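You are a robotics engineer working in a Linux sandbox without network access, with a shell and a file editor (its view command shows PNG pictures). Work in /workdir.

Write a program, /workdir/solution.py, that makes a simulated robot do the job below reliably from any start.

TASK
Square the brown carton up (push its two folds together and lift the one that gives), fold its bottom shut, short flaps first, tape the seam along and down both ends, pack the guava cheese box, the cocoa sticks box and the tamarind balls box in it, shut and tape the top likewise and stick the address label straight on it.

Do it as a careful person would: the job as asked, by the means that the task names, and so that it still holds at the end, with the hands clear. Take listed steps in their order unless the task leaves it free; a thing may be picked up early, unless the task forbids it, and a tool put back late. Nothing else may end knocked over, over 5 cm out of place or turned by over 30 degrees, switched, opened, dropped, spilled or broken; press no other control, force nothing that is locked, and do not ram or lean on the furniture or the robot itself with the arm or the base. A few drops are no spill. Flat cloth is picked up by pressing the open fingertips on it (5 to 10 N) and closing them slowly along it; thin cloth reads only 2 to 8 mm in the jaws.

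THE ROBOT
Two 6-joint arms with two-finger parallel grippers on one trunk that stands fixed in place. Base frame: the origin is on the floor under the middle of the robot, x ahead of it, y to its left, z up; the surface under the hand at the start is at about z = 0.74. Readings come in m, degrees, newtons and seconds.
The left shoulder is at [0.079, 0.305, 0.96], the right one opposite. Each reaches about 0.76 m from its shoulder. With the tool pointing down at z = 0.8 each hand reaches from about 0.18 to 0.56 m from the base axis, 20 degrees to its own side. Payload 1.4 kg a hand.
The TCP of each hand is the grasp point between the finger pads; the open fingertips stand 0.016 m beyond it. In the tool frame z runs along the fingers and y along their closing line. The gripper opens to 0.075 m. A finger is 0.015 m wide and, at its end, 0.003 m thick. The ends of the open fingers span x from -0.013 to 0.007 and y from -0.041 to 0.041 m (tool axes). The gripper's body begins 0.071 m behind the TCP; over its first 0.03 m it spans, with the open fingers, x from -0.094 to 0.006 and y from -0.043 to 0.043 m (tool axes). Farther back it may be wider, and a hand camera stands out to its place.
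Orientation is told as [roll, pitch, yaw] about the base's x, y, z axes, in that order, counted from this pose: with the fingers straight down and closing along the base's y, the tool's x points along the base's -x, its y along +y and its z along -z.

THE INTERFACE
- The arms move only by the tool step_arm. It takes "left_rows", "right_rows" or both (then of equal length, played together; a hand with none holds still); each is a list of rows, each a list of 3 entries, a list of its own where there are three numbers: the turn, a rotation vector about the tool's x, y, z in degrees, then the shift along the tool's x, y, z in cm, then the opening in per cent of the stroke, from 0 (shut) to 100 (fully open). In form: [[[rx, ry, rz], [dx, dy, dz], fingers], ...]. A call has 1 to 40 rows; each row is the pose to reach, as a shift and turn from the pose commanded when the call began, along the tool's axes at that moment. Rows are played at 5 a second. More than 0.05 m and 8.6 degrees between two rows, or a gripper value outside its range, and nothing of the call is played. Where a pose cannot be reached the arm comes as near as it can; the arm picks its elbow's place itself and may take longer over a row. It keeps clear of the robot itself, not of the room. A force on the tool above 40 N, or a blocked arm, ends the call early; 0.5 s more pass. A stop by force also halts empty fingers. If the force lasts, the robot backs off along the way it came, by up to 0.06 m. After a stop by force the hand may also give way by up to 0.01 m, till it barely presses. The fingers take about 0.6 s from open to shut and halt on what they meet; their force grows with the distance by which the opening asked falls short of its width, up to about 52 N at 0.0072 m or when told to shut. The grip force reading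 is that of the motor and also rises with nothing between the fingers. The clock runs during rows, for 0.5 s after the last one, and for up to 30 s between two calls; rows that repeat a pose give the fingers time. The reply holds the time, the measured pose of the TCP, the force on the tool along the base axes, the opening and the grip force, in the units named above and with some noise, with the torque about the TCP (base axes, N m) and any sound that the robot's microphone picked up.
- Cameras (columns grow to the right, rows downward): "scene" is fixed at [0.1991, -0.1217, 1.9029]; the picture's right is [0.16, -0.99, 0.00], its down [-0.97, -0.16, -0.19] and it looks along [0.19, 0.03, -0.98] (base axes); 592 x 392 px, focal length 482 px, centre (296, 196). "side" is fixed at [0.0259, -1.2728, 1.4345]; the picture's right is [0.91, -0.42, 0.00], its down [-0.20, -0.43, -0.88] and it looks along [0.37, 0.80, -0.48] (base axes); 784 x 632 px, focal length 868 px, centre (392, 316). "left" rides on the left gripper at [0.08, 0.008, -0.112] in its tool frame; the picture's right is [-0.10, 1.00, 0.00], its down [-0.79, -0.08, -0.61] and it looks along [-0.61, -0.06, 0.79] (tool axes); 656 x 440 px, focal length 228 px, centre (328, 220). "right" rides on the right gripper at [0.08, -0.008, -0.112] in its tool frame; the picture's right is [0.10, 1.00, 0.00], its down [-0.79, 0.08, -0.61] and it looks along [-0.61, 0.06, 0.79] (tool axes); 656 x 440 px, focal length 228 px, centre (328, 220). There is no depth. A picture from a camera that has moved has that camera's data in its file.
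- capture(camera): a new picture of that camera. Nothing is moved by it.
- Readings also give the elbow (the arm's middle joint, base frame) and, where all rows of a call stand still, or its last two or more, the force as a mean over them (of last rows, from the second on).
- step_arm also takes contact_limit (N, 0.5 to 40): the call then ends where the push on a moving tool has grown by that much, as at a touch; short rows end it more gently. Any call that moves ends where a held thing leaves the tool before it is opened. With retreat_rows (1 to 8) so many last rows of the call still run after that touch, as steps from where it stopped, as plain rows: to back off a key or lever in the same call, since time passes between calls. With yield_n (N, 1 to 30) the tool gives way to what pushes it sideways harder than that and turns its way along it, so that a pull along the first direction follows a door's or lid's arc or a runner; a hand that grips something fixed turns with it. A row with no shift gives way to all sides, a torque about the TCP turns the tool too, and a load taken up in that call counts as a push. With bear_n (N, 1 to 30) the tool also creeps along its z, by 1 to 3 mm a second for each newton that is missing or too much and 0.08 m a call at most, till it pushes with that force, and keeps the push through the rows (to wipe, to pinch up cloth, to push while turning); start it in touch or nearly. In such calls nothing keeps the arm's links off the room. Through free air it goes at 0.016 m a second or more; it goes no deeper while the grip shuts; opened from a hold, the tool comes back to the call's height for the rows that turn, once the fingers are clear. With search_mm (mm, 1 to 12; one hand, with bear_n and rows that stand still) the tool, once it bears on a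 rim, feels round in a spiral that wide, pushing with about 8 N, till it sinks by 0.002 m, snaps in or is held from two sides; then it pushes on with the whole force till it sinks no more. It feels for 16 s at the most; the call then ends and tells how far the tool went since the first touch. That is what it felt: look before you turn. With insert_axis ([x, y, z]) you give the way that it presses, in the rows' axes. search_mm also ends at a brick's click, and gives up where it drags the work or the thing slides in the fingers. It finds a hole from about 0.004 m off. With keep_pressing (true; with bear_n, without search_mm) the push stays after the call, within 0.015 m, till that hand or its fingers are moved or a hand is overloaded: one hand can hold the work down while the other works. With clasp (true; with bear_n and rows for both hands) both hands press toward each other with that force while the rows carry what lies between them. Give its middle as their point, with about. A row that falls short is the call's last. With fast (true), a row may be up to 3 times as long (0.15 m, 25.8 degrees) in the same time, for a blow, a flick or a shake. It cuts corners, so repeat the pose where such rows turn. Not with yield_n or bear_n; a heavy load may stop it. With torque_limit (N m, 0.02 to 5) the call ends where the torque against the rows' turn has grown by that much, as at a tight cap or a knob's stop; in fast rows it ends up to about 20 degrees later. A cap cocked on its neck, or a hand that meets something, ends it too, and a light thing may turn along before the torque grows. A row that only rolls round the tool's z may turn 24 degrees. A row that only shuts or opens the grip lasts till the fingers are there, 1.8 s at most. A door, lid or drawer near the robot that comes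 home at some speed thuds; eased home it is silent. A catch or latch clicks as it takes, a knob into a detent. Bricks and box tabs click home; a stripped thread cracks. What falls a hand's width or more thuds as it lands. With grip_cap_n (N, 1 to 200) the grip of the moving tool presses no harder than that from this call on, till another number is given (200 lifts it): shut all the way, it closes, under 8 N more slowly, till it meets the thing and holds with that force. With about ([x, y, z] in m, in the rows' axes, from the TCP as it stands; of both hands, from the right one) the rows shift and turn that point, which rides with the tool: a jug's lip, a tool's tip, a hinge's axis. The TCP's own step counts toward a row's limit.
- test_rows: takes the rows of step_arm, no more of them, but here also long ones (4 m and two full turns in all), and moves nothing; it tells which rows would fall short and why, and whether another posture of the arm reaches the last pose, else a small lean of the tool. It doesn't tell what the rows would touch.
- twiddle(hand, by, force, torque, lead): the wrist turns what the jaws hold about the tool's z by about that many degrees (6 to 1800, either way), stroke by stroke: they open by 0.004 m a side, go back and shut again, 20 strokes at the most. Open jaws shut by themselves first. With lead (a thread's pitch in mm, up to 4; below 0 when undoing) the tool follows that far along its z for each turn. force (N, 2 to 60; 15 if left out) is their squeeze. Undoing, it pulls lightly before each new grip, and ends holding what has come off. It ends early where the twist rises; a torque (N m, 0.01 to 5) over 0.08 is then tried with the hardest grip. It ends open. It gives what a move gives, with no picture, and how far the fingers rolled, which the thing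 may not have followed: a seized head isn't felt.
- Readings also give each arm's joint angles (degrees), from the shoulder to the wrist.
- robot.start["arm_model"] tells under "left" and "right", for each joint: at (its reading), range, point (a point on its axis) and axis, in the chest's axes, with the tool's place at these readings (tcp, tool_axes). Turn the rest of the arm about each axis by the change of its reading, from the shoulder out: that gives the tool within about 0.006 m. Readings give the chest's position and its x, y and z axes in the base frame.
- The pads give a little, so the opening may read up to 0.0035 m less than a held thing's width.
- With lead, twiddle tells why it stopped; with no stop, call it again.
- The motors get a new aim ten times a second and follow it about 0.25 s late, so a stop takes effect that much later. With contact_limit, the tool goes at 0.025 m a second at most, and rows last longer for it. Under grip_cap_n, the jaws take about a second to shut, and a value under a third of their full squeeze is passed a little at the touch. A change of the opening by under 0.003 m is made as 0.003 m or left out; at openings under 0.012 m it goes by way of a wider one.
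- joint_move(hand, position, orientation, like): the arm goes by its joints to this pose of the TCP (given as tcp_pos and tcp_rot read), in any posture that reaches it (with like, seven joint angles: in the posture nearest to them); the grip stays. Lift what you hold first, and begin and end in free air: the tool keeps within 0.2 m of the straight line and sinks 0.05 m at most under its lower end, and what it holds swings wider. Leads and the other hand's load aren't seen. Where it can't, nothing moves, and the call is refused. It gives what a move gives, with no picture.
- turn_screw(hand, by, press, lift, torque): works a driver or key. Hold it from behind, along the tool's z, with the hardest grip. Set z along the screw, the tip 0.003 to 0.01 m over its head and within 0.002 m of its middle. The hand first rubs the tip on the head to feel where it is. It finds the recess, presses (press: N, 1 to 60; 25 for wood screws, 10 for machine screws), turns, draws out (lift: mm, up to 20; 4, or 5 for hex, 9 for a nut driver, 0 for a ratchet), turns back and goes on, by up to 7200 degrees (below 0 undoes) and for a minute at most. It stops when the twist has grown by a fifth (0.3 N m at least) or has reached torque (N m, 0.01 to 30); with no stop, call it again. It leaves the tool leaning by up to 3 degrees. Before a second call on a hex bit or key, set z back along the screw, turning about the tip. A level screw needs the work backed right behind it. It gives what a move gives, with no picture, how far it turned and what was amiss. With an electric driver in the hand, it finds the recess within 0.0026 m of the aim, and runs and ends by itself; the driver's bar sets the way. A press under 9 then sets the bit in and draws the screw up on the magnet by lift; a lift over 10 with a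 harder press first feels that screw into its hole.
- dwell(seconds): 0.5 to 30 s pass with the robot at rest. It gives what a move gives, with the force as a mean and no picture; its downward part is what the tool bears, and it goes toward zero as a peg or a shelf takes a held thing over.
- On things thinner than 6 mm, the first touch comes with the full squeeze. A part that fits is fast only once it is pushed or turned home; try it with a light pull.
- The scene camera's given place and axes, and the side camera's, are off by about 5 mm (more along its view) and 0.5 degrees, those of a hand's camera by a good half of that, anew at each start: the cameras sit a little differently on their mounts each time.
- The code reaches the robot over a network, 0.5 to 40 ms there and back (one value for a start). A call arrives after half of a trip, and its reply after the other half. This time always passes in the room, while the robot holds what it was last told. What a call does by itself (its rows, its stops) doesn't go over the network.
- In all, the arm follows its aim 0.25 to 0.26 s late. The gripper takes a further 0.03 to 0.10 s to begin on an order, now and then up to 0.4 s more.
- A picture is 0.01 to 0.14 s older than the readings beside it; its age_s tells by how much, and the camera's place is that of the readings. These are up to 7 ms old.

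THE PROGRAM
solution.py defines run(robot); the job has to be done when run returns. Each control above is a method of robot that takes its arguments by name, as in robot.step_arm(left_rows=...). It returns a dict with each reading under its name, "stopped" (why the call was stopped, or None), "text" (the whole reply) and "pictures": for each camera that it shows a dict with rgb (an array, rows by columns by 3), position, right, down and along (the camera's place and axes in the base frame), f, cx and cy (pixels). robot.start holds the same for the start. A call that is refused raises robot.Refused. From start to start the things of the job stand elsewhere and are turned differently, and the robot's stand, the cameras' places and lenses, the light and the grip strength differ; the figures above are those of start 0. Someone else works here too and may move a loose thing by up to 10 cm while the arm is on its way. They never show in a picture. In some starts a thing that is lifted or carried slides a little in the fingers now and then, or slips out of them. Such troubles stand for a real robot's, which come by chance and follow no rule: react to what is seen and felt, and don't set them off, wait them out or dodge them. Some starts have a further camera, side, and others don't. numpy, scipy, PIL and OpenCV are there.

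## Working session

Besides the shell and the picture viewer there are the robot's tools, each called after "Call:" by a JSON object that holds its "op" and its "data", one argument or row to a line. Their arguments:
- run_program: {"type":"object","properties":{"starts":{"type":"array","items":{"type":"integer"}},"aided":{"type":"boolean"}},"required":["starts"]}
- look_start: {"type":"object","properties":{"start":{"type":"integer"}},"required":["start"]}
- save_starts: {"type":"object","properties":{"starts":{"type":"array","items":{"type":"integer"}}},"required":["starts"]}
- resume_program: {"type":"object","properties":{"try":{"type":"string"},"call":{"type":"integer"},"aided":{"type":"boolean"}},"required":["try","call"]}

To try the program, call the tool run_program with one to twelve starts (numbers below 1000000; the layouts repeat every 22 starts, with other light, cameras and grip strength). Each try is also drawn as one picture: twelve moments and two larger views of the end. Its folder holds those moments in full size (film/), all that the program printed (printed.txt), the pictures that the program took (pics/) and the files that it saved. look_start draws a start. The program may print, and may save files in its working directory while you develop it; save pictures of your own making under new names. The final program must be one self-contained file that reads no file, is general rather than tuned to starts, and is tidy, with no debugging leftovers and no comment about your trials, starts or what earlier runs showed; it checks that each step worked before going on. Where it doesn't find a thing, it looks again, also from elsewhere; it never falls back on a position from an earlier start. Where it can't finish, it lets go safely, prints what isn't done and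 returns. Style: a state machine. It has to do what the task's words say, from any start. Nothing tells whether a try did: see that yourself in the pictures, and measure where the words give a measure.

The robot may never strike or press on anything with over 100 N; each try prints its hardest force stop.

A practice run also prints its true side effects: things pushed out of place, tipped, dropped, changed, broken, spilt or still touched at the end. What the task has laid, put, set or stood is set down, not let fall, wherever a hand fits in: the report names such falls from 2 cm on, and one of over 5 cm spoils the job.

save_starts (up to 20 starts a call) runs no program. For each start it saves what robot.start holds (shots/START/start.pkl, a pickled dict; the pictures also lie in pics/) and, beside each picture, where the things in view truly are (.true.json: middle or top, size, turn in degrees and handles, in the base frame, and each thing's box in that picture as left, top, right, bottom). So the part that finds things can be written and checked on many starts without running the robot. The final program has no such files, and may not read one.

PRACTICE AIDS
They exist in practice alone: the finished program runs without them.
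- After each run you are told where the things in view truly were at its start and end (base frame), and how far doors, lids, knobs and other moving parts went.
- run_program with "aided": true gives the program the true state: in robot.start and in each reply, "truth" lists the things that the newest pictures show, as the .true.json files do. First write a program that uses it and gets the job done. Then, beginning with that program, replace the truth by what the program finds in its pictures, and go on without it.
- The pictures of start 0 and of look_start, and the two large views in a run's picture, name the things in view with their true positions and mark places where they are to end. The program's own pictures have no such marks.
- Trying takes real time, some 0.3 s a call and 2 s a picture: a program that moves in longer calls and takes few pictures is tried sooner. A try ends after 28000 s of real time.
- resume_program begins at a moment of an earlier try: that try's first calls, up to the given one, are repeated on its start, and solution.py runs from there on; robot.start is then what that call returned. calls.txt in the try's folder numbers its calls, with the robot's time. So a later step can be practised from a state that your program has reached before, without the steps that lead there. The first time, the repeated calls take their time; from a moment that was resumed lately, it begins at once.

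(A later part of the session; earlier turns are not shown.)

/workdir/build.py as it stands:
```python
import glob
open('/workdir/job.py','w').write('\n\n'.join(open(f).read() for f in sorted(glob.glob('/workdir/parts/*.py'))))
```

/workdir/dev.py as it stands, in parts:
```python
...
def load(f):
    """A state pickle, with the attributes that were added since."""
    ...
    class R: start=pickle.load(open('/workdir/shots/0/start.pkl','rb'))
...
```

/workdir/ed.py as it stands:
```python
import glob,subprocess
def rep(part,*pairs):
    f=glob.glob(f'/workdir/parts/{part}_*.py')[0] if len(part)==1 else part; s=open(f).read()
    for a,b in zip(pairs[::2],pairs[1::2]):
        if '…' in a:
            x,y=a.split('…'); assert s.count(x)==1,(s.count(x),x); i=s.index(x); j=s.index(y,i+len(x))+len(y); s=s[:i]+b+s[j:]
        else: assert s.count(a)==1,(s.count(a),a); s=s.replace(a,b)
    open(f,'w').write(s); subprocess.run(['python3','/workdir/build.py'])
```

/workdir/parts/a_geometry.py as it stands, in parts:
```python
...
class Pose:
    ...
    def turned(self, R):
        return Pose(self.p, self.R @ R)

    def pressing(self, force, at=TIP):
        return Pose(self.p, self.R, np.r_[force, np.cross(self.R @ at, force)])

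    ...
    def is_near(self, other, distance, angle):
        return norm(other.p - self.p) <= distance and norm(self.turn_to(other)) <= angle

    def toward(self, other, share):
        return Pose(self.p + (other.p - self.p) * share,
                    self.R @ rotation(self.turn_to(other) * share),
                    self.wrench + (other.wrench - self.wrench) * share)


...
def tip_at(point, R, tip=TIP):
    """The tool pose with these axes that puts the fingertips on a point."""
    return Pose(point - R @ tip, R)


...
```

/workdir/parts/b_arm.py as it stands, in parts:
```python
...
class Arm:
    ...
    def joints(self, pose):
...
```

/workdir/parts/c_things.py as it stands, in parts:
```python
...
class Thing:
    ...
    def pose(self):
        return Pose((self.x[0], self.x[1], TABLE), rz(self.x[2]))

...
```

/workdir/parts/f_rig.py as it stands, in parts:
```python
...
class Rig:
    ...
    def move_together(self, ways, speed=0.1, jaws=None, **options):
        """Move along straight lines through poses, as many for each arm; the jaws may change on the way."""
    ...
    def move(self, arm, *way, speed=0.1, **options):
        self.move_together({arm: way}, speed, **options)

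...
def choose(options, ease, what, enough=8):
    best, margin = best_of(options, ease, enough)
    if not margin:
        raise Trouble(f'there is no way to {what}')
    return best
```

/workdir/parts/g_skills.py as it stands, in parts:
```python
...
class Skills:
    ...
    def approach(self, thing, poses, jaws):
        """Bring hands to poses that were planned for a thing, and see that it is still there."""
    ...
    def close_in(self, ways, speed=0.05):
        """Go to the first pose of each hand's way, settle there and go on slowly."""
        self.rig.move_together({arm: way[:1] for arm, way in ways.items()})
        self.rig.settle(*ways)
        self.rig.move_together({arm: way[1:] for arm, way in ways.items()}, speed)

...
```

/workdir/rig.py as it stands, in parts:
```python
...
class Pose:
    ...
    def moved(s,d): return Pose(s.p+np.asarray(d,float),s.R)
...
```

```bash
cd /workdir; cat > _t.py <<'E'
from ed import rep
rep('g', '''        self.close_in({arm: [ready, ready.toward(taken, 0.75)]})
        for sway in (-3, -4.5, -6, -7.5, -3, -1.5, 0, 1.5, 3, 4.5):
            if (arm.lag - helper.lag) @ way > 0.007:
                rig.move(arm, ready.toward(taken, 0.1))
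                rig.move(helper, held.pressing(sway * across - BRACE * UP))
                rig.move(arm, ready.toward(taken, 0.75))
''', '''        self.close_in({arm: [ready, ready.toward(taken, 0.1)]})
        slack, shortfalls = helper.lag, {}

        def shortfall(sway):
            rig.move(arm, ready.toward(taken, 0.1))
            rig.move(helper, held.pressing(sway * across - BRACE * UP))
            rig.move(arm, ready.toward(taken, 0.8), speed=0.05)
            return (arm.lag - helper.lag + slack) @ way

        for sway in (-4, -6, -2, -7.5, 0.5, 3):
            shortfalls[sway] = shortfall(sway)
            if shortfalls[sway] < max(0.008, max(shortfalls.values()) - 0.006):
                break
        else:
            shortfall(min(shortfalls, key=shortfalls.get))
''')
E
python3 _t.py; grep -n "def lag" -A4 parts/b_arm.py; grep -n "def fold_short_flaps" -A62 parts/h_job.py; STEP="shortfall:99 wedge_in:99 push_home:99" ./R 161_start227 348 "" "stand it on its bottom"
```

```text
146:    def lag(self):
147-        """By how much the fingertips fall short of their goal."""
148-        return self.goal @ TIP - self.pose @ TIP
149-
150-    def balls(self, q, jaws=None):
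484:    def fold_short_flaps(self):
485-        """Push both short flaps in at once, and lay the right hand's slanted edge across both."""
486-        rig, carton, left, right = self.rig, self.carton, self.left, self.right
487-
488-        def push(arm, angle):
489-            flap = carton.flap(1 - arm.side, angle)
490-            axes = carton.pose.R @ (aim(10, 36) if arm is left else aim(180, 52, 180))
491-            pose = tip_at(flap @ (-0.006, 0, 0.052), axes)
492-            return pose.pressing(np.interp(angle, (0, 10, 100), (0, 2, 4.5)) * flap.R[:, 0])
493-
494-        self.approach(carton, {arm: push(arm, -35) for arm in rig.arms}, 0)
495-        self.close_in({arm: [push(arm, angle) for angle in (-15, 0, 10, 24)] for arm in rig.arms}, 0.015)
496-        rig.move_together({arm: [push(arm, angle) for angle in np.linspace(32, 94 - 4 * arm.side, 8)]
497-                           for arm in rig.arms}, 0.04)
498-        across = tip_at(carton.rim @ (-0.05, -0.021, 0.001), right.goal.R)
499-        rig.move(right, right.goal.raised(0.04), across.raised(0.06), across.raised(0.04),
500-                 across.pressing(-4 * UP, SLANT), speed=0.07)
501-        rig.move_together({left: [push(left, 70)], right: [across.pressing(-9 * UP, (TIP + SLANT) / 2)]}, 0.04)
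502-        rig.move(left, left.goal.backed(0.07))
503-        carton.upper[::2] = 88
504-
505-    def fold_long_flaps(self):
506-        """Fold the long flaps flat, and let them spring back.
507-
508-        A push slides the carton unless the other hand holds it. So the left hand takes the far flap
509-        by its end and turns it halfway, the right pushes the near one down, and the left opens
510-        and bears down on both.
511-        """
512-        rig, carton, left, right = self.rig, self.carton, self.left, self.right
513-        obstacles, first = self.world.obstacles(but=[carton]), carton.upper[carton.BACK]
514-        first *= first > 8
515-
516-        def hold(dip, angle, turn=0, jaws=carton.CARD):
517-            axes = carton.flap(carton.BACK, angle - turn).R @ rx(270 - dip - turn / 6) @ rz(90)
518-            return tip_at(carton.flap(carton.BACK, angle) @ (-0.002, -0.08, 0.047), axes, FINGER_EDGE + (0, jaws / 2, 0))
519-
520-        def bearing(angle, *rest, pull=0):
521-            pose, (down, lever) = hold(dip, angle, *rest), (np.interp(angle, CREASE[0], row) for row in CREASE[1:])
522-            return pose.pressing(carton.pose.R @ (0, -pull, -down),
523-                                 pose.inverse() @ carton.flap(carton.BACK, 90) @ (0, -0.07, lever))
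524-
525-        def push(azimuth, angle, force=0):
526-            flap = carton.flap(carton.FRONT, angle)
527-            pose = tip_at(flap @ (-0.003, 0.015, 0.054), carton.pose.R @ aim(azimuth, 55), (0.004, 0, 0.016))
528-            return pose.pressing(force * flap.R[:, 0])
529-
530-        def ease(dip):
531-            turns = ((first, 0), (20, 0), (40, 0), (60, 0), (58, 18), (64, 32), (78, 62), (90, 90))
532-            return rig.ease(left, [hold(dip, first).backed(0.055)] + [hold(dip, *turn) for turn in turns],
533-                            obstacles, FLAP_JAWS)
534-
535-        dip = choose(range(8, 39, 3), ease, 'take the far flap', 2)
536-        azimuth = choose((150, 135, 165, 120), lambda azimuth: rig.ease(right, [push(azimuth, -30), push(azimuth, 90)],
537-                                                                        obstacles, 0), 'push the near flap')
538-        rig.travel(left, hold(dip, first).backed(0.055), FLAP_JAWS)
539-        planned = carton.pose
540-        self.find(carton, left)
541-        if not carton.pose.is_near(planned, 0.03, 15):
542-            raise Trouble('the carton has slipped away')
543-        self.close_in({left: [hold(dip, first).backed(0.04), hold(dip, first)]})
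544-        self.pinch(left)
545-        rig.move(left, *map(bearing, np.linspace(first, 40, 8)), speed=0.04)
546-        if right.goal.wrench.any():
/workdir/runs/161_start227/st/348.pkl
```

Call:
{"op": "resume_program", "data": {
  "try": "161_start227",
  "call": 348,
  "aided": true
}}

```text
start 227: the program ran to its end; ended at 659 s after 53 calls; force stops 0; side effects: none; picture: runs/163_start227/film.png
truly, at the start (base frame, m): guava cheese box middle [0.328, 0.146, 0.756], turned 42.0 degrees; brown carton inside top [0.315, -0.269, 0.813], turned -71.0 degrees; cocoa sticks box middle [0.367, -0.074, 0.758], turned -3.0 degrees; tamarind balls box middle [0.31, 0.012, 0.759], turned 91.0 degrees; address label middle [0.493, 0.088, 0.815], turned -68.0 degrees; brown carton left bottom flap middle [0.268, -0.247, 0.748], turned to 0.0 degrees (shut 90.0, open 0.0); brown carton left wall middle [0.346, -0.221, 0.748], turned to 2.0 degrees (shut 90.0, open 0.0); brown carton front bottom flap middle [0.276, -0.282, 0.742], turned to 0.0 degrees (shut 90.0, open 0.0); brown carton left top flap middle [0.424, -0.194, 0.748], turned to 0.0 degrees (shut 90.0, open 0.0); brown carton back bottom flap middle [0.321, -0.414, 0.751], turned to 0.0 degrees (shut 90.0, open 0.0); brown carton back wall middle [0.403, -0.387, 0.751], turned to 178.0 degrees (shut 90.0, open 0.0); brown carton front top flap middle [0.439, -0.226, 0.742], turned to 0.0 degrees (shut 90.0, open 0.0); brown carton right bottom flap middle [0.336, -0.446, 0.744], turned to -0.0 degrees (shut 90.0, open 0.0); brown carton right wall middle [0.414, -0.42, 0.744], turned to 2.0 degrees (shut 90.0, open 0.0); brown carton back top flap middle [0.485, -0.359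, 0.751], turned to 0.0 degrees (shut 90.0, open 0.0); brown carton right top flap middle [0.492, -0.393, 0.744], turned to -0.0 degrees (shut 90.0, open 0.0)
truly, at the end (base frame, m): brown carton middle [0.464, -0.154, 0.849], turned 157.0 degrees; guava cheese box middle [0.328, 0.146, 0.756], turned 42.0 degrees; brown carton inside top [0.381, -0.167, 0.848], turned 157.0 degrees; cocoa sticks box middle [0.418, 0.228, 0.758], turned -59.0 degrees; tamarind balls box middle [0.259, 0.204, 0.759], turned -149.0 degrees; address label middle [0.493, 0.088, 0.815], turned -68.0 degrees; brown carton right wall middle [0.398, -0.126, 0.955], turned to 89.7 degrees (shut 90.0, open 0.0); brown carton right bottom flap middle [0.38, -0.169, 0.92], turned to 89.9 degrees (shut 90.0, open 0.0); brown carton right top flap middle [0.429, -0.051, 0.946], turned to 14.9 degrees (shut 90.0, open 0.0); brown carton back top flap middle [0.366, -0.019, 0.848], turned to 1.4 degrees (shut 90.0, open 0.0); brown carton front bottom flap middle [0.412, -0.187, 0.849], turned to 90.2 degrees (shut 90.0, open 0.0); brown carton back bottom flap middle [0.345, -0.158, 0.849], turned to 90.2 degrees (shut 90.0, open 0.0); brown carton back wall middle [0.332, -0.098, 0.848], turned to 90.3 degrees (shut 90.0, open 0.0); brown carton front top flap middle [0.499, -0.075, 0.849], turned to -1.4 degrees (shut 90.0, open 0.0); brown carton left top flap middle [0.431, -0.05, 0.743], turned to 1.4 degrees (shut 90.0, open 0.0); label feeder middle [0.528, 0.102, 0.777], turned -68.0 degrees
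truly, parts that move: brown carton left bottom flap turns from 90 (shut) to 0 (open) degrees: 0 at the start, 0 to 90 on the way, 89.9 at the end; brown carton left wall turns from 90 (shut) to 0 (open) degrees: 2 at the start, 2 to 89.8 on the way, 89.7 at the end; brown carton front bottom flap turns from 90 (shut) to 0 (open) degrees: 0 at the start, 0 to 90.3 on the way, 90.2 at the end; brown carton left top flap turns from 90 (shut) to 0 (open) degrees: 0 at the start, 0 to 1.9 on the way, 1.4 at the end; brown carton back bottom flap turns from 90 (shut) to 0 (open) degrees: 0 at the start, 0 to 90.3 on the way, 90.2 at the end; brown carton back wall turns from 90 (shut) to 0 (open) degrees: 178 at the start, 90.2 to 178 on the way, 90.3 at the end; brown carton front top flap turns from 90 (shut) to 0 (open) degrees: 0 at the start, -2.8 to 0 on the way, -1.4 at the end; brown carton right bottom flap turns from 90 (shut) to 0 (open) degrees: -0 at the start, -0 to 90 on the way, 89.9 at the end
```

```bash
cd /workdir; ./G 163
```

```text
== runs/163_start227
[348] t=546 lay the carton on its end
 [353] brown .73 [.426 -.113] -86.0 | [.425 -.105 .861] -84.0 w89.8 b 90 90 90 90 top 0 -1 0 _
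 [363] peek shortfall:1475/1 [.428 -.107 .861] -84.0 w89.8 b 90 90 90 90 top 0 -3 3 _ l err [2 0 2] r err [1 -1 -1]
 [365] peek shortfall:1476/1 [.425 -.107 .861] -84.0 w89.8 b 90 90 90 90 top 0 -0 3 _ l err [-2 -1 0] r err [1 -1 -1]
 [367] peek shortfall:1477/1 [.425 -.107 .861] -84.0 w89.8 b 90 90 90 90 top 0 0 23 _ l err [-2 -1 -0] r err [3 -4 -4]
 [369] peek wedge_in:1486/1 [.427 -.107 .861] -84.0 w89.8 b 90 90 90 90 top 0 -2 28 _ l err [2 1 0] r err [2 -5 -5]
 [371] peek push_home:1163/1 [.427 -.107 .861] -84.0 w89.8 b 90 90 90 90 top 0 -2 29 _ l err [1 -0 1] r err [2 -5 -5]
 [373] peek push_home:1163/1 [.427 -.107 .861] -84.0 w89.8 b 90 90 90 90 top 0 -2 29 _ l err [1 -0 1] r err [1 -4 -5]
 [375] peek push_home:1163/1 [.428 -.107 .861] -84.0 w89.8 b 90 90 90 90 top 0 -2 30 _ l err [2 0 2] r err [1 -4 -5]
 [377] peek push_home:1163/1 [.428 -.107 .861] -84.0 w89.8 b 90 90 90 90 top 0 -3 30 _ l err [2 -2 1] r err [1 -4 -5]
 [379] peek push_home:1163/1 [.428 -.107 .861] -84.0 w89.8 b 90 90 90 90 top 0 -3 32 _ l err [1 -1 2] r err [0 -3 -4]
 [401] brown .81 [.402 -.133] 155.6 | [.398 -.126 .849] 157.0 w_ b _ 90 90 90 top 1 -1 15 1
 shape .84 [.402 -.133] 156 90 -4 2 3 -2 90 89 90 90
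[401] t=659 end, real 225 cpu 87
```

```bash
cd /workdir; sed -n 1,60p dev.py; cat > _t.py <<'E'
from dev import *
j,*_=load('runs/161_start212/st/255.pkl')
c,rig=j.carton,j.rig
print(c.x, j.bench.p, j.bench.yaw)
def push(arm,angle,ax):
    flap=c.flap(1-arm.side,angle)
    return tip_at(flap@(-0.006,0,0.052),c.pose.R@ax)
for dy in (0,-0.01,-0.025,0.02,0.07):
  c.x[1]+=dy
  print('y',c.x[1])
  for az,dip in ((180,52),(180,58),(180,64),(170,52),(190,52),(180,46)):
    print(az,dip,[round(j.right.slack(push(j.right,a,aim(az,dip,180))),1) for a in (-35,-25,-15,0,24,60,98)], j.right.joints(push(j.right,-35,aim(az,dip,180))).round())
  print('left',[round(j.left.slack(push(j.left,a,aim(10,36))),1) for a in (-35,-25,-15,0,24,60,90)])
  c.x[1]-=dy
E
python3 _t.py; grep -n "def lay_out" -A62 parts/h_job.py; S=212 N=14 W=300 ./G 161
```

```text
import sys,glob,pickle,os,time; sys.path.insert(0,'/workdir')
import job
from job import *
from PIL import Image
np.set_printoptions(suppress=True,linewidth=220,precision=3)
def overlay(v,things,scale=1,at=None,half=0.2,px=360):
    im=v.rgb.copy(); off=np.zeros(2)
    if at is not None:
        c,d=v.project(np.array(at,float)); r=min(v.focal*half/max(d,0.05),300); scale=px/(2*r); off=c-r
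        im=cv2.warpAffine(im,np.c_[np.eye(2)*scale,-off*scale],(px,px),flags=cv2.INTER_CUBIC)
    for t in things:
        B=t.blocks() if hasattr(t,'blocks') else t; m=np.zeros(im.shape[:2],np.uint8)
        for p,d in zip(*v.project(B)):
            if d.min()>0.02: cv2.fillConvexPoly(m,cv2.convexHull((((p-off)*scale)*16).astype(np.int32)),1,shift=4)
        cv2.drawContours(im,cv2.findContours(m,cv2.RETR_LIST,cv2.CHAIN_APPROX_NONE)[0],-1,(0,255,255),1)
    return im
def sheet(ims,fn='/workdir/tmp/a.png',n=4):
    ims=list(ims); n=min(n,len(ims)); ims+=[ims[0]*0]*(-len(ims)%n)
    Image.fromarray(np.vstack([np.hstack(ims[i:i+n]) for i in range(0,len(ims),n)])).save(fn)
def true_xy(T,w):
    out={}
    for th,k in[(w.gun,'red tape gun'),(w.label,'address label'),(w.carton,'brown carton')]+[(b,b.name) for b in w.boxes]:
        if k in T:
            t=T[k]; P=Pose(t['centre'],rz(t['yaw']))
            if th is w.carton: P=P@Pose((0.07,0,0))
            if th is w.label: P=P.turned(rz(90))
            out[th]=np.r_[P.p[:2],P.yaw]
    return out
def errs(T,w):
    return ' '.join(f"{th.name[:4]}({(th.x[0]-x[0])*1e3:.0f},{(th.x[1]-x[1])*1e3:.0f},{nearest(th.x[2]-x[2],0,180 if th in w.boxes else 360):.1f})" for th,x in true_xy(T,w).items())
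def compliance(a,P,at=TIP):
    return np.array([(a.order(P.pressing(f,at))@at-a.order(P.pressing(-f,at))@at)/2*1e3 for f in np.eye(3)]).T
def plan_map(j,S=420):
    w=j.world; im=np.full((int(S*0.85),int(S*1.3),3),255,np.uint8)
    uv=lambda p:np.c_[(0.5-p[:,1])*S,(0.85-p[:,0])*S].astype(np.int32)
    def d(B,c):
        for b in B: cv2.polylines(im,[cv2.convexHull(uv(np.asarray(b)))],True,c,1)
    t=w.top; d([(block(-t.half[0],t.half[0])+t.origin[0])@t.axes[0]],(0,160,0)); d([w.leaflet],(0,0,0)); d(j.zones or [],(200,200,255)); d([block((-0.2,-0.42,0.84),(0.15,0.42,0.89))],(120,120,120))
    for th,c in zip(w.things+[w.label],((150,90,30),(255,0,0),(60,60,60),(255,100,160),(255,140,0),(0,160,0),(0,0,255))):
        if th.on_table: d(th.bulk(),c)
    return im
def up(g):
    if isinstance(g,Gun) and len(g.x)==3:
        g.x=np.r_[g.x,0]; g.sigma=np.r_[g.sigma,0]
        if g.home is not None: g.home=np.r_[g.home,0]
def load(f):
    """A state pickle, with the attributes that were added since."""
    j,*rest=pickle.load(open(f,'rb'))
    class R: start=pickle.load(open('/workdir/shots/0/start.pkl','rb'))
    n=Job(R)
    for a,b in zip(*[[k,k.rig,k.world,k.label,*k.rig.arms,*k.world.things] for k in(j,n)]):
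        for key,v in vars(b).items(): vars(a).setdefault(key,v)
    if j.gun.home is None: j.gun.home=j.gun.pose
    if isinstance(j.gun.home,Pose): j.gun.home=np.r_[j.gun.home.p[:2],j.gun.home.yaw]
    up(j.gun)
    return j,*rest
def classes(v):
    v=copy.copy(v); v.rgb=(np.array([(120,170,110),(170,120,60),(255,140,0),(255,130,170),(220,0,0),(0,110,0),(90,90,90),(0,0,255),(255,255,255)])[v.colour]*(1-0.6*v.robot[...,None])).astype(np.uint8); return v
def show(items,half=0.12,px=250,n=6):
    """items: 'run_start:call'; pictures and colour classes with the thing as it is fitted now"""
[  0.427  -0.19  -88.626  90.127  -1.258   0.523   1.023   0.5    -0.616   0.866  -0.565   0.242] [ 0.425 -0.19   0.74 ] -90.0
y -0.19012850276946874
180 52 [np.float64(-2.3), np.float64(-2.2), np.float64(-1.8), np.float64(-0.4), np.float64(3.3), np.float64(11.1), np.float64(19.1)] [-25.  40.  71.  89.  33.  57.]
180 58 [np.float64(0.6), np.float64(0.5), np.float64(0.8), np.float64(1.8), np.float64(5.1), np.float64(12.4), np.float64(20.3)] [-24.  36.  72.  86.  29.  61.]
180 64 [np.float64(3.1), np.float64(2.8), np.float64(2.9), np.float64(3.6), np.float64(6.5), np.float64(13.2), np.float64(21.1)] [-22.  33.  74.  84.  24.  64.]
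170 52 [np.float64(7.6), np.float64(7.6), np.float64(8.1), np.float64(9.4), np.float64(13.2), np.float64(21.3), np.float64(29.6)] [-27.  32.  82.  79.  36.  67.]
190 52 [np.float64(-12.1), np.float64(-12.1), np.float64(-11.6), np.float64(-10.2), np.float64(-6.4), np.float64(1.3), np.float64(9.1)] [-24.  47.  58.  99.  30.  48.]
180 46 [np.float64(-5.7), np.float64(-5.4), np.float64(-4.8), np.float64(-3.1), np.float64(1.0), np.float64(9.3), np.float64(17.4)] [-27.  43.  69.  93.  38.  53.]
left [np.float64(29.5), np.float64(28.7), np.float64(28.0), np.float64(26.8), np.float64(25.4), np.float64(24.4), np.float64(24.9)]
y -0.20012850276946875
180 52 [np.float64(-3.9), np.float64(-3.8), np.float64(-3.4), np.float64(-1.9), np.float64(1.8), np.float64(9.7), np.float64(17.7)] [-27.  41.  68.  91.  33.  56.]
180 58 [np.float64(-0.8), np.float64(-0.9), np.float64(-0.6), np.float64(0.5), np.float64(3.8), np.float64(11.2), np.float64(19.1)] [-25.  38.  70.  88.  28.  60.]
180 64 [np.float64(1.9), np.float64(1.6), np.float64(1.7), np.float64(2.5), np.float64(5.4), np.float64(12.2), np.float64(20.1)] [-23.  35.  72.  85.  23.  63.]
170 52 [np.float64(6.0), np.float64(6.0), np.float64(6.5), np.float64(7.9), np.float64(11.7), np.float64(19.7), np.float64(28.0)] [-28.  34.  80.  81.  35.  66.]
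190 52 [np.float64(-13.9), np.float64(-13.8), np.float64(-13.3), np.float64(-11.8), np.float64(-7.9), np.float64(-0.1), np.float64(7.7)] [-25.  49.  55. 101.  30.  47.]
180 46 [np.float64(-7.5), np.float64(-7.2), np.float64(-6.6), np.float64(-4.9), np.float64(-0.7), np.float64(7.6), np.float64(15.7)] [-28.  45.  66.  94.  37.  52.]
left [np.float64(29.0), np.float64(28.1), np.float64(27.3), np.float64(26.2), np.float64(24.6), np.float64(23.5), np.float64(24.0)]
y -0.21512850276946874
180 52 [np.float64(-6.5), np.float64(-6.3), np.float64(-5.8), np.float64(-4.3), np.float64(-0.4), np.float64(7.5), np.float64(15.5)] [-29.  43.  65.  93.  32.  54.]
180 58 [np.float64(-3.0), np.float64(-3.1), np.float64(-2.7), np.float64(-1.5), np.float64(1.9), np.float64(9.3), np.float64(17.3)] [-27.  40.  67.  90.  28.  58.]
180 64 [np.float64(0.0), np.float64(-0.2), np.float64(-0.1), np.float64(0.8), np.float64(3.8), np.float64(10.7), np.float64(18.6)] [-25.  36.  69.  87.  23.  61.]
170 52 [np.float64(3.5), np.float64(3.6), np.float64(4.1), np.float64(5.5), np.float64(9.4), np.float64(17.4), np.float64(25.7)] [-30.  36.  77.  83.  35.  64.]
190 52 [np.float64(-16.8), np.float64(-16.6), np.float64(-15.9), np.float64(-14.3), np.float64(-10.2), np.float64(-2.2), np.float64(5.7)] [-27.  52.  50. 104.  29.  45.]
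180 46 [np.float64(-10.4), np.float64(-10.1), np.float64(-9.3), np.float64(-7.5), np.float64(-3.2), np.float64(5.1), np.float64(13.1)] [-30.  47.  62.  97.  36.  50.]
left [np.float64(28.0), np.float64(27.2), np.float64(26.3), np.float64(25.0), np.float64(23.3), np.float64(22.0), np.float64(22.5)]
y -0.17012850276946875
180 52 [np.float64(0.9), np.float64(0.9), np.float64(1.3), np.float64(2.6), np.float64(6.2), np.float64(14.0), np.float64(22.0)] [-23.  37.  75.  86.  34.  60.]
180 58 [np.float64(3.4), np.float64(3.2), np.float64(3.4), np.float64(4.4), np.float64(7.6), np.float64(14.8), np.float64(22.7)] [-21.  34.  76.  83.  29.  64.]
180 64 [np.float64(5.4), np.float64(5.1), np.float64(5.1), np.float64(5.8), np.float64(8.5), np.float64(15.2), np.float64(23.0)] [-19.  31.  77.  81.  24.  67.]
170 52 [np.float64(10.7), np.float64(10.8), np.float64(11.2), np.float64(12.5), np.float64(16.3), np.float64(24.3), np.float64(32.1)] [-24.  30.  86.  76.  36.  70.]
190 52 [np.float64(-8.9), np.float64(-8.9), np.float64(-8.5), np.float64(-7.2), np.float64(-3.6), np.float64(3.9), np.float64(11.7)] [-21.  45.  62.  96.  31.  51.]
180 46 [np.float64(-2.1), np.float64(-1.9), np.float64(-1.3), np.float64(0.3), np.float64(4.4), np.float64(12.7), np.float64(20.8)] [-24.  40.  73.  89.  39.  56.]
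left [np.float64(30.6), np.float64(29.9), np.float64(29.1), np.float64(28.1), np.float64(26.8), np.float64(26.0), np.float64(26.6)]
y -0.12012850276946874
180 52 [np.float64(8.3), np.float64(8.3), np.float64(8.6), np.float64(9.8), np.float64(13.4), np.float64(21.1), np.float64(29.2)] [-16.  32.  83.  79.  36.  68.]
180 58 [np.float64(9.7), np.float64(9.5), np.float64(9.6), np.float64(10.5), np.float64(13.5), np.float64(20.5), np.float64(28.5)] [-14.  29.  83.  77.  31.  72.]
180 64 [np.float64(10.7), np.float64(10.2), np.float64(10.2), np.float64(10.7), np.float64(13.2), np.float64(19.6), np.float64(27.4)] [-12.  27.  83.  76.  25.  75.]
170 52 [np.float64(18.4), np.float64(18.4), np.float64(18.8), np.float64(20.1), np.float64(23.8), np.float64(24.4), np.float64(22.3)] [-17.  24.  94.  68.  38.  79.]
190 52 [np.float64(-1.6), np.float64(-1.7), np.float64(-1.4), np.float64(-0.3), np.float64(3.0), np.float64(10.3), np.float64(18.1)] [-15.  39.  71.  88.  34.  58.]
180 46 [np.float64(6.4), np.float64(6.5), np.float64(7.1), np.float64(8.7), np.float64(12.8), np.float64(21.1), np.float64(29.4)] [-18.  35.  82.  80.  41.  64.]
left [np.float64(32.6), np.float64(32.0), np.float64(31.4), np.float64(30.6), np.float64(29.7), np.float64(29.4), np.float64(30.2)]
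76:    def lay_out(self):
77-        """Choose where to square the carton and where to work on it, clear of what has to stay."""
78-        rig, world, carton = self.rig, self.world, self.carton
79-        standing = world.obstacles([carton, self.gun, *world.boxes], floor=TABLE - 0.1)
80-        box = lattice((-0.11, -0.1, 0), (0.11, 0.1, 0.15))
81-        outside = fold_grip(2).moved((0.02, 0, 0.004))
82-        swing = [outside, outside.backed(0.04), fold_grip(70), fold_grip(140)]
83-
84-        def places(turns, weights=1):
85-            options = itertools.product(grid(BEST_BENCH - (0.03, 0.05, 0), 0.07, 0.12, 0.01), turns)
86-            options = sorted(options, key=lambda option: norm(np.r_[(option[0] - BEST_BENCH) * weights, option[1] / 400]))
87-            return (Pose(spot, rz(BENCH_YAW + turn)) for spot, turn in options)
88-
89-        def room(place, points):
90-            return min(1000 * standing.gap(placed(place, points)) - 12, 1000 * world.depth_on_top(place.p) - 90)
91-
92-        def squaring_ease(place):
93-            squared = Carton.made_up(place, Carton.FRONT)
94-            return least(lambda: room(place, lattice((-0.235, -0.125, 0), (0.25, 0.125, 0.07))),
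95-                         lambda: self.fold_stop(place, standing)[1] - 4,
96-                         lambda: rig.ease(self.right, [place @ pose for pose in swing], standing, 0),
97-                         lambda: 1000 * world.depth_on_top(place @ outside.p) - 20,
98-                         lambda: self.plan_haul(squared, [None], [self.bench], standing)[1] or 0.1)
99-
100-        self.bench = choose(places([0], (3, 1, 1)), lambda place: min(room(place, box), 1000 * place.p[0] - 390),
101-                            'find room to work')
102-        self.squaring_place, ease = best_of(places(range(-3, -20, -4)), squaring_ease)
103-        if ease < 1:
104-            self.squaring_place = choose(places(range(-3, -28, -4)), squaring_ease, 'find room to square the carton', 5)
105-        goal = self.flat_goal.p
106-        self.turning_spot = choose(
107-            by_distance(grid(goal, 0.14, 0.14, 0.02), goal),
108-            lambda spot: min(min(1000 * standing.gap(placed(pose, FLAT_SHEET)), 1000 * world.depth_on_top(pose.p) - 60)
109-                             for pose in self.sliding_path(spot)[1:]), 'turn the flat carton', 25)
110-        self.zones = [self.bench @ block((-0.2, -0.16, 0), (0.25, 0.4, 0.2)),
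111-                      self.squaring_place @ block((-0.18, -0.15, 0), (0.28, 0.15, 0.2))]
112-        hand = self.right.balls(self.right.joints(self.squaring_place @ outside), 0)[12:]
113-        self.zones += [block(ball[:3] - ball[3] - 0.006, ball[:3] + ball[3] + 0.006) for ball in hand]
114-
115-    @property
116-    def flat_goal(self):
117-        return self.squaring_place @ Pose((Carton.WIDTH / 2, 0, 0))
118-
119-    def sliding_path(self, spot):
120-        """The flat carton's poses on its way: to a spot, round on it, and on to its goal."""
121-        start, goal = self.carton.pose, self.flat_goal
122-        corners = [start, Pose(spot, start.R), Pose(spot, goal.R), goal]
123-        if norm(start.turn_to(goal)) < 10:
124-            corners = [start, goal]
125-        return [start] + [a.toward(b, share) for a, b in zip(corners, corners[1:]) for share in np.linspace(0.2, 1, 5)]
126-
127-    def make_room(self):
128-        self.keep_clear([pose @ block((-0.21, -0.155, 0), (0.21, 0.155, 0.1))
129-                         for pose in self.sliding_path(self.turning_spot)[1:]], 0.005)
130-
131-    def keep_clear(self, more_zones=(), gun_overlap=0.03):
132-        """Move the boxes and the tape gun from where the carton or the hands have to go."""
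133-        gun, zones = self.gun, [self.bench @ END_ROOM, *self.zones, *more_zones]
134-        self.take_stock()
135-        for box in 2 * sorted(self.world.boxes, key=lambda box: box.x[0]):
136-            if box.on_table and Solids(zones).gap(placed(box.pose, box.balls)) < -0.008:
137-                self.set_aside(box, zones)
138-        if Solids(zones[1:]).gap(placed(gun.pose, gun.balls)) < -gun_overlap:
== runs/161_start212
 [302] right hand out of reach, approached as far as the arm can: row 11 (row 11: joint 4 at its end (1 is at the shoulder); short by .005 m and 5.0 degrees)
 TROUBLE: right hand out of reach, approached as far as the arm can: row 11 (row 11: joint 4 at its end (1 is at the shoulder); short by .005 m and 5.0 degrees) ['fold_flaps:2280', 'fold_short_flaps:2309', 'approach:1384', 'travel:1177', 'move:1135', 'stepwise:71', 'move_together:1130', 'play:1103']
 [306] peek trouble [.422 -.191 .861] -89.0 w90.2 b 0 0 -0 -1 top 0 _ -0 _ l err [-1 -1 0] r err [0 0 0]
While trying to fold the bottom shut: right hand out of reach, approached as far as the arm can: row 11 (row 11: joint 4 at its end (1 is at the shoulder); short by .005 m and 5.0 degrees).
[311] t=492 fold the bottom shut
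 [316] right hand out of reach, approached as far as the arm can: row 11 (row 11: joint 4 at its end (1 is at the shoulder); short by .007 m and 5.0 degrees)
 TROUBLE: right hand out of reach, approached as far as the arm can: row 11 (row 11: joint 4 at its end (1 is at the shoulder); short by .007 m and 5.0 degrees) ['fold_flaps:2280', 'fold_short_flaps:2309', 'approach:1384', 'travel:1177', 'move:1135', 'stepwise:71', 'move_together:1130', 'play:1103']
 [320] peek trouble [.422 -.191 .861] -89.0 w90.2 b 0 0 -0 -1 top 0 _ -0 _ l err [-3 0 -1] r err [0 0 0]
While trying to fold the bottom shut: right hand out of reach, approached as far as the arm can: row 11 (row 11: joint 4 at its end (1 is at the shoulder); short by .007 m and 5.0 degrees).
[325] t=516 fold the bottom shut
 [330] right hand out of reach, approached as far as the arm can: row 11 (row 11: joint 4 at its end (1 is at the shoulder); short by .003 m and 3.0 degrees)
 TROUBLE: right hand out of reach, approached as far as the arm can: row 11 (row 11: joint 4 at its end (1 is at the shoulder); short by .003 m and 3.0 degrees) ['fold_flaps:2280', 'fold_short_flaps:2309', 'approach:1384', 'travel:1177', 'move:1135', 'stepwise:71', 'move_together:1130', 'play:1103']
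 [334] peek trouble [.422 -.191 .861] -89.0 w90.2 b 0 0 -0 -1 top 0 _ -0 _ l err [-5 1 1] r err [0 0 0]
[334] t=527 end, real 853 cpu 130
```

```bash
cd /workdir; cat > _t.py <<'E'
from ed import rep
rep('h', '''        def push(arm, angle):
            flap = carton.flap(1 - arm.side, angle)
            axes = carton.pose.R @ (aim(10, 36) if arm is left else aim(180, 52, 180))
            pose = tip_at(flap @ (-0.006, 0, 0.052), axes)
            return pose.pressing(np.interp(angle, (0, 10, 100), (0, 2, 4.5)) * flap.R[:, 0])

        self.approach(carton, {arm: push(arm, -35) for arm in rig.arms}, 0)
        self.close_in({arm: [push(arm, angle) for angle in (-15, 0, 10, 24)] for arm in rig.arms}, 0.015)
        rig.move_together({arm: [push(arm, angle) for angle in np.linspace(32, 94 - 4 * arm.side, 8)]
''', '''        def push(arm, angle, azimuth=180):
            flap = carton.flap(1 - arm.side, angle)
            axes = aim(10, 36) if arm is left else aim(np.interp(angle, (24, 90), (azimuth, 180)), 52, 180)
            pose = tip_at(flap @ (-0.006, 0, 0.052), carton.pose.R @ axes)
            return pose.pressing(np.interp(angle, (0, 10, 100), (0, 2, 4.5)) * flap.R[:, 0])

        azimuth = choose((180, 174, 168, 162), lambda azimuth: right.slack(push(right, -35, azimuth)),
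                         'push the short flaps', 5)
        self.approach(carton, {arm: push(arm, -35, azimuth) for arm in rig.arms}, 0)
        self.close_in({arm: [push(arm, angle, azimuth) for angle in (-15, 0, 10, 24)] for arm in rig.arms}, 0.015)
        rig.move_together({arm: [push(arm, angle, azimuth) for angle in np.linspace(32, 94 - 4 * arm.side, 8)]
''')
E
python3 _t.py; cat D; cat dry.py; nproc; ./R 161_start212 255 "" ""
```

```text
#!/bin/bash
# D [stop] : dry run of all layouts (env LAY)
for n in ${LAY:-$(seq -w 0 21)}; do echo $n; done | OMP_NUM_THREADS=1 OPENBLAS_NUM_THREADS=1 xargs -P2 -I{} python3 -c "import dry; dry.go('syn/{}.pkl','lay out the work','$1' or None,False)" 2>&1 | sort | tr -d "'" | cut -c1-${W:-260}
"""Kinematic dry run from a state pickle: python3 dry.py runs/X/st/N.pkl [first state] [stop]"""
import sys,traceback
from dev import *
def fake(j):
    rig=j.rig; worst={}
    def play(s,paths,**o):
        n=len(next(iter(paths.values()))); j.clock+=n/5+0.5; j.calls+=1
        where=next(f'{t.name}:{t.lineno}' for t in traceback.extract_stack()[::-1] if t.filename.endswith('job.py') and not hasattr(Rig,t.name) and t.name not in('close_in',))
        O=s.world.obstacles([j.carton],TABLE-0.005); C=Solids(j.carton.bulk())
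        def note(k,v,lim):
            if v<lim: worst[where,k]=min(round(v,1),worst.get((where,k),99))
        for i in range(n):
            B={}
            for a in s.arms:
                if a in paths:
                    P,a.jaws=paths[a][i]; o_=a.order(P)
                    note(a.name+' step',min(50-1e3*norm(o_.p-a.sent.p),8.6-norm(a.sent.turn_to(o_))),0); a.goal=P; a.sent=o_; a.reading=a.order(P.moved(0))
                    q=a.joints(o_); note(a.name+' slack',min((q-a.LOW).min(),(a.HIGH-q).min()),1); r=1e3*s.room(a,a.joints(P),O)
                    if r<-1.5 and not where.startswith('take'): b=a.balls(a.joints(P)); k=O.gaps(b[3:]).argmin()+3; note(f'{a.name[0]} ball{k} '+min([(Solids(t.bulk()).gap(b[k:k+1]),t.name[:5]) for t in s.world.things[1:]+[s.world.label] if t.on_table]+[(0.001,f'x{b[k,0]:.1f}')])[1],r,0)
                B[a]=a.balls(a.joints(a.goal))
            note('arms',1e3*ball_gap(*B.values()),2)
        if where.startswith('roll'): s.heard.append('rip')
        if where.startswith('cut') and (a.goal@a.grip.inverse()).R[2,0]<-0.77: s.heard.append('snap')
        for a in paths: a.opening=a.jaws or j.fake_opening(a,where)
    Arm.pose=property(lambda a:a.goal.moved(0)); Rig.play=play; Rig.get_in_step=lambda s,a:None; Rig.look=lambda s,o:None; Job.peek=lambda *a,**k:None; job.log=lambda *a:None
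    Skills.find=lambda s,t,*a:[]; World.locate_label=World.locate=lambda *a:True; Job.measure_corner=lambda s:[s.face(a,s.carton.base.p+0.07*UP) for a in rig.arms]
    Rig.would_clash=Seat.measure=Skills.seems_moved=Skills.take_stock=Rig.call=lambda *a,**k:None; World.shows_packed=lambda *a:True; World.see_label=staticmethod(lambda e,v:e.moved(0)); Job.measure_long_flaps=lambda s:(s.look_over(),s.carton.upper[1::2])[1]
    Skills.find=lambda s,t,*a:setattr(t,'handled',False) or []
    j.fake_opening=lambda a,where:0.02 if a.load is j.gun else 0.045 if where.startswith('take') or a.load else 0.002
    j.clock=j.calls=0; j.notes=[]; ch=Skills.plan_haul
    def cho(*a):
        r=ch(*a)
        if r[0] and len(a[3])>24: pl,l,h=r[0]; d=(h.start@h.pinch.pose).R[:,2]; j.notes.append(f"<{h.arm.name[0]} ti{h.tilt} dip{-np.degrees(np.arcsin(d[2])):.0f} e{h.ease:.0f},{r[1]:.0f} t{nearest(pl.yaw-j.bench.yaw,0,360):.0f} b{1e2*norm(pl.p-j.bench.p):.0f} l{l*100:.0f}>")
        return r
    if os.environ.get('HAUL'): Skills.plan_haul=cho
    for n in('fetch_gun','slide_gun','carry_box','push_into_reach','drag_out','pack'):
        def wrap(n=n,f=getattr(Job,n)): setattr(Job,n,lambda s,*a:(j.notes.append({'carry_box':'b','drag_carton':'D'*(len(a)>1),'pack':'p'}.get(n,n)),f(s,*a))[1])
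        wrap()
    sg=Job.slide_gun
    def sg1(s,*a):
        P=s.gun.pose; r=sg(s,*a); j.notes.append(f'{1e2*norm(P.p-s.gun.pose.p):.0f}cm,{P.turn_to(s.gun.pose)[2]:.0f}'); return r
    Job.slide_gun=sg1; c0=job.choose
    def c1(o,e,what,*a):
        r=c0(o,e,what,*a)
        if what=='take the label': j.notes.append(str(r).replace(' ',''))
        return r
    job.choose=c1
    return worst
def go(f,first=None,stop=None,verbose=True):
    j,name,n,T=load(f); worst=fake(j); names=[s[0] for s in STATES]; out=[]
    for name,fn,*args in STATES[names.index(first or name):]:
        if name==stop: break
        if os.environ.get('SKIP') and 3<=names.index(name)<names.index('pack the first box'): s=Carton.made_up(j.bench,None); j.carton.x,j.carton.bed=s.x,None; continue
        t=time.time(); c=j.clock
        try:
            for _ in range(6):
                try: fn(j,*args); break
                except Moved as e: pass
            else: raise Trouble('endless')
        except Exception as e: out.append(f'  TROUBLE {name}: {e} {[(t.name,t.lineno) for t in traceback.extract_tb(e.__traceback__)[1:-1]]}'); break
        if verbose or time.time()-t>45: out.append(f'  {name}: cpu {time.time()-t:.0f} sim {j.clock-c:.0f}')
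    print(f[-6:-4],*[f'{p.p[0]:.2f},{p.p[1]:.2f},{p.yaw:.0f}' for p in(j.bench,j.squaring_place) if p],f'{j.clock:.0f}s',*filter(None,j.notes),*out,*[f'  {k} {v}' for k,v in worst.items()],sep='\n' if verbose else ' ')
    return j
if __name__=='__main__':
    fs=[a for a in sys.argv[1:] if a.endswith('.pkl')]
    for f in fs: go(f,*[a for a in sys.argv[1:] if a not in fs],verbose=len(fs)==1)
2
/workdir/runs/161_start212/st/255.pkl
```

```bash
cd /workdir; cat > jit.py <<'E'
"""Dry runs in which the standing carton is off the bench by as much as the program lets pass."""
import sys,dry
from dev import *
lay,dx,dy,dyaw=sys.argv[1],*map(float,sys.argv[2:5])
def off(name):
    f=getattr(Job,name)
    def g(j,*a):
        j.carton.put(j.bench.moved((dx,dy,0)).turned(rz(dyaw))) if name in('fold_short_flaps','fold_long_flaps') or j.carton.bed is None and j.carton.pose.is_near(j.bench,0.001,1) else None
        return f(j,*a)
    setattr(Job,name,g)
for n in('fold_short_flaps','keep_clear'): off(n)
print(dx,dy,dyaw,end=' '); dry.go(f'syn/{lay}.pkl','lay out the work',None,False)
E
(for l in 14 11 04; do for o in "0.018 0 4" "-0.018 0 -4" "0 0.018 -4" "0 -0.018 4" "0.012 -0.012 -4" "-0.012 0.012 4"; do OMP_NUM_THREADS=1 OPENBLAS_NUM_THREADS=1 python3 jit.py $l $o; done; done > tmp/jit.txt 2>&1 &) ; sleep 1
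```

```text
(no output)
```

Call:
{"op": "resume_program", "data": {
  "try": "161_start212",
  "call": 255,
  "aided": true
}}

```text
start 212: the program ran to its end; ended at 1293 s after 574 calls; force stops 0; side effects: none; picture: runs/164_start212/film.png
truly, at the start (base frame, m): brown carton middle [0.297, -0.304, 0.742], turned 4.0 degrees; guava cheese box middle [0.352, 0.073, 0.756], turned 157.0 degrees; brown carton inside top [0.3, -0.349, 0.813], turned 4.0 degrees; cocoa sticks box middle [0.397, -0.093, 0.758], turned 106.0 degrees; tamarind balls box middle [0.266, -0.063, 0.759], turned -131.0 degrees; address label middle [0.539, -0.002, 0.815], turned -53.0 degrees; brown carton left bottom flap middle [0.267, -0.389, 0.748], turned to 0.0 degrees (shut 90.0, open 0.0); brown carton left wall middle [0.262, -0.307, 0.748], turned to 2.0 degrees (shut 90.0, open 0.0); brown carton front bottom flap middle [0.303, -0.39, 0.742], turned to 0.0 degrees (shut 90.0, open 0.0); brown carton left top flap middle [0.256, -0.224, 0.748], turned to 0.0 degrees (shut 90.0, open 0.0); brown carton front top flap middle [0.291, -0.218, 0.742], turned to 0.0 degrees (shut 90.0, open 0.0); brown carton back bottom flap middle [0.442, -0.381, 0.751], turned to 0.0 degrees (shut 90.0, open 0.0); brown carton back wall middle [0.436, -0.295, 0.751], turned to 178.0 degrees (shut 90.0, open 0.0); brown carton right bottom flap middle [0.477, -0.375, 0.744], turned to -0.0 degrees (shut 90.0, open 0.0); brown carton back top flap middle [0.43, -0.209, 0.751], turned to 0.0 degrees (shut 90.0, open 0.0); brown carton right top flap middle [0.466, -0.21, 0.744], turned to -0.0 degrees (shut 90.0, open 0.0)
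truly, at the end (base frame, m): brown carton middle [0.358, -0.334, 0.792], turned 91.0 degrees; guava cheese box middle [0.419, -0.39, 0.763], turned 180.0 degrees; brown carton inside top [0.43, -0.332, 0.748], turned 91.0 degrees; cocoa sticks box middle [0.428, -0.33, 0.761], turned 2.0 degrees; tamarind balls box middle [0.408, -0.277, 0.766], turned 4.0 degrees; address label middle [0.396, -0.329, 0.845], turned -176.0 degrees; brown carton left top flap middle [0.432, -0.403, 0.839], turned to 89.9 degrees (shut 90.0, open 0.0); brown carton left wall middle [0.433, -0.439, 0.792], turned to 89.9 degrees (shut 90.0, open 0.0); brown carton front top flap middle [0.394, -0.333, 0.843], turned to 90.3 degrees (shut 90.0, open 0.0); brown carton back top flap middle [0.466, -0.331, 0.843], turned to 90.2 degrees (shut 90.0, open 0.0); red tape gun middle [0.425, -0.589, 0.769], turned 25.0 degrees; brown carton right top flap middle [0.428, -0.261, 0.839], turned to 89.9 degrees (shut 90.0, open 0.0); brown carton back wall middle [0.502, -0.33, 0.792], turned to 90.1 degrees (shut 90.0, open 0.0); brown carton left bottom flap middle [0.432, -0.403, 0.745], turned to 89.7 degrees (shut 90.0, open 0.0)
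truly, parts that move: brown carton left bottom flap turns from 90 (shut) to 0 (open) degrees: 0 at the start, 0 to 92.9 on the way, 89.7 at the end; brown carton left wall turns from 90 (shut) to 0 (open) degrees: 2 at the start, 2 to 135 on the way, 89.9 at the end; brown carton front bottom flap turns from 90 (shut) to 0 (open) degrees: 0 at the start, 0 to 90.4 on the way, 90 at the end; brown carton left top flap turns from 90 (shut) to 0 (open) degrees: 0 at the start, 0 to 98.1 on the way, 89.9 at the end; brown carton front top flap turns from 90 (shut) to 0 (open) degrees: 0 at the start, -3.2 to 90.3 on the way, 90.3 at the end; brown carton back bottom flap turns from 90 (shut) to 0 (open) degrees: 0 at the start, -2.3 to 90.3 on the way, 90 at the end; brown carton back wall turns from 90 (shut) to 0 (open) degrees: 178 at the start, 45 to 178 on the way, 90.1 at the end; brown carton right bottom flap turns from 90 (shut) to 0 (open) degrees: -0 at the start, -0 to 95.6 on the way, 89.7 at the end
```

```bash
cd /workdir; ./T 164; ./G 164 | head -30; cat tmp/jit.txt | tr -d "'" | cut -c1-420
```

```text
== 212: Done. [829] t=1293 end, real 1259 cpu 103 
== runs/164_start212
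 [389] roll [-0 3 -3] 15 of 14 seat 0 .3
 [406] roll [-0 0 -3] 18 of 17 seat 1 .7
 [411] heard: snap
[411] t=610 put the tape gun down
 [419] tape .70 [.388 -.667] 24.5 | [.384 -.668 25]
[419] t=623 lay the carton on its end
 [424] brown .77 [.427 -.192] -85.1 | [.425 -.193 .862] -85.0 w89.8 b 90 90 90 90 top 0 -0 -0 2
 [464] brown .87 [.37 -.21] 157.1 | [.366 -.211 .849] 156.0 w89.9 b 90 90 90 90 top _ -2 13 2
 shape .86 [.371 -.21] 157 91 -3 4 -0 2 90 91 90 90
[464] t=729 stand it on its bottom
 [470] brown .94 [.37 -.21] 155.8 | [.366 -.211 .849] 156.0 w_ b 90 90 90 90 top 1 -2 13 2
 [484] brown .84 [.431 -.187] -89.3 | [.427 -.188 .792] 91.0 w89.8 b 90 90 90 _ top 1 -1 13 1
 shape .92 [.431 -.186] -90 90 1 -0 2 3 90 89 90 91
[484] t=765 pack the first box
 [490] guava .85 [.359 .074] -24.0 | [.352 .073 157]
 [501] brown .92 [.432 -.186] -89.4 | [.427 -.188 .792] 91.0 w89.8 b 90 90 _ 90 top 1 -1 13 1
[507] t=798 pack the second box
 [512] tamar .90 [.247 .122] -89.7 | [.243 .122 90]
 [523] brown .90 [.432 -.186] -89.5 | [.427 -.188 .792] 91.0 w89.8 b _ 90 90 90 top 1 -1 13 1
[529] t=828 pack the third box
 [536] cocoa .91 [.389 .162] -29.7 | [.383 .16 150]
 [552] cocoa .87 [.329 .08] -89.9 | [.323 .08 91]
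 again: the cocoa sticks box has been brought within reach
[552] t=856 pack the third box
 [559] cocoa .90 [.329 .08] -90.0 | [.323 .08 91]
 [570] brown .91 [.432 -.182] -89.0 | [.427 -.185 .792] 91.0 w89.8 b 90 90 90 _ top 1 -1 9 1
[576] t=894 fold the top shut
 [584] brown .78 [.433 -.184] -88.9 | [.427 -.185 .792] 91.0 w89.8 b 90 _ 90 _ top 1 -1 9 1
 [595] brown .86 [.434 -.18] -88.7 | [.429 -.181 .792] 92.0 w_ b 90 90 90 90 top 92 -1 92 1
0.018 0.0 4.0 14 0.42,-0.18,-90 0.38,-0.27,-109 1004s b b slide_gun 4cm,0 b slide_gun 4cm,0 ((0.14,18),-10,90) ((0,18),-10,90)   lay out the work: cpu 45 sim 0   (gives:2112, r ball43 x0.3) -2.9   (swing:2106, r ball43 x0.3) -2.9   (face:1350, arms) 1.4   (park:1315, arms) 1.4   (roll:1788, r ball11 x0.2) -6.8   (roll:1796, r ball11 x0.2) -6.8   (tape:2424, r ball11 x0.2) -7.6   (unbrace:1458, r ball11 x0.2) -7.6   (
-0.018 0.0 -4.0 14 0.42,-0.18,-90 0.38,-0.27,-109 1007s b b slide_gun 4cm,0 b slide_gun 4cm,0 ((0.14,18),-10,90) ((0,18),-10,90)   lay the carton on its end: cpu 75 sim 61   (gives:2112, r ball43 x0.3) -2.9   (swing:2106, r ball43 x0.3) -2.9   (face:1350, arms) 1.4   (park:1315, arms) 1.4
0.0 0.018 -4.0 14 0.42,-0.18,-90 0.38,-0.27,-109 1005s b b slide_gun 4cm,0 b slide_gun 4cm,0 ((0.14,18),-10,90) ((0,18),-10,90)   lay the carton on its end: cpu 64 sim 61   (gives:2112, r ball43 x0.3) -2.9   (swing:2106, r ball43 x0.3) -2.9   (face:1350, arms) 1.4   (park:1315, arms) 1.4
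0.0 -0.018 4.0 14 0.42,-0.18,-90 0.38,-0.27,-109 1002s b b slide_gun 4cm,0 b slide_gun 4cm,0 ((0.1,18),-10,90) ((0,18),-10,90)   (gives:2112, r ball43 x0.3) -2.9   (swing:2106, r ball43 x0.3) -2.9   (face:1350, arms) 1.4   (park:1315, arms) 1.4   (round_corner:1802, r ball12 x0.2) -6.2   (roll:1784, r ball12 x0.2) -6.2   (roll:1788, r ball12 x0.2) -6.9   (roll:1788, r ball11 x0.2) -20.0   (roll:1796, r ball11 x0.2) -
0.012 -0.012 -4.0 14 0.42,-0.18,-90 0.38,-0.27,-109 1007s b b slide_gun 4cm,0 b slide_gun 4cm,0 ((0.14,18),-10,90) ((0,18),-10,90)   lay the carton on its end: cpu 54 sim 61   (gives:2112, r ball43 x0.3) -2.9   (swing:2106, r ball43 x0.3) -2.9   (face:1350, arms) 1.4   (park:1315, arms) 1.4
-0.012 0.012 4.0 14 0.42,-0.18,-90 0.38,-0.27,-109 1003s b b slide_gun 4cm,0 b slide_gun 4cm,0 ((0.14,18),-10,90) ((0,18),-10,90)   lay the carton on its end: cpu 55 sim 62   (gives:2112, r ball43 x0.3) -2.9   (swing:2106, r ball43 x0.3) -2.9   (face:1350, arms) 1.4   (park:1315, arms) 1.4   (round_corner:1802, r ball12 x0.2) -14.9   (roll:1784, r ball12 x0.2) -14.9   (roll:1788, r ball12 x0.2) -15.6   (roll:1788, r 
0.018 0.0 4.0 11 0.43,-0.13,-90 0.39,-0.24,-109 971s b b b slide_gun 10cm,15 push_into_reach b b slide_gun 10cm,-15 ((0,18),-10,-90)   lay out the work: cpu 69 sim 0   lay the carton on its end: cpu 54 sim 60   (gives:2112, r ball43 x0.3) -2.9   (swing:2106, r ball43 x0.3) -2.9
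-0.018 0.0 -4.0 11 0.43,-0.13,-90 0.39,-0.24,-109 996s b b b slide_gun 10cm,15 push_into_reach b b slide_gun 10cm,-15 ((0,18),-10,-90)   lay out the work: cpu 68 sim 0   lay the carton on its end: cpu 94 sim 60   (gives:2112, r ball43 x0.3) -2.9   (swing:2106, r ball43 x0.3) -2.9   (face:1350, arms) -2.0   (park:1315, arms) -2.0
0.0 0.018 -4.0 11 0.43,-0.13,-90 0.39,-0.24,-109 995s b b b slide_gun 10cm,15 push_into_reach b b slide_gun 10cm,-15 ((0,18),-20,-90)   lay out the work: cpu 71 sim 0   lay the carton on its end: cpu 82 sim 60   (gives:2112, r ball43 x0.3) -2.9   (swing:2106, r ball43 x0.3) -2.9   (face:1350, arms) -2.0   (park:1315, arms) -2.0
0.0 -0.018 4.0 11 0.43,-0.13,-90 0.39,-0.24,-109 971s b b b slide_gun 10cm,15 push_into_reach b b slide_gun 10cm,-15 ((0,18),-10,-90)   lay out the work: cpu 69 sim 0   lay the carton on its end: cpu 56 sim 60   (gives:2112, r ball43 x0.3) -2.9   (swing:2106, r ball43 x0.3) -2.9   (roll:1788, r ball11 x0.2) -13.1   (roll:1796, r ball11 x0.2) -13.1   (tape:2424, r ball11 x0.2) -14.0   (unbrace:1458, r ball11 x0.2) -14
```

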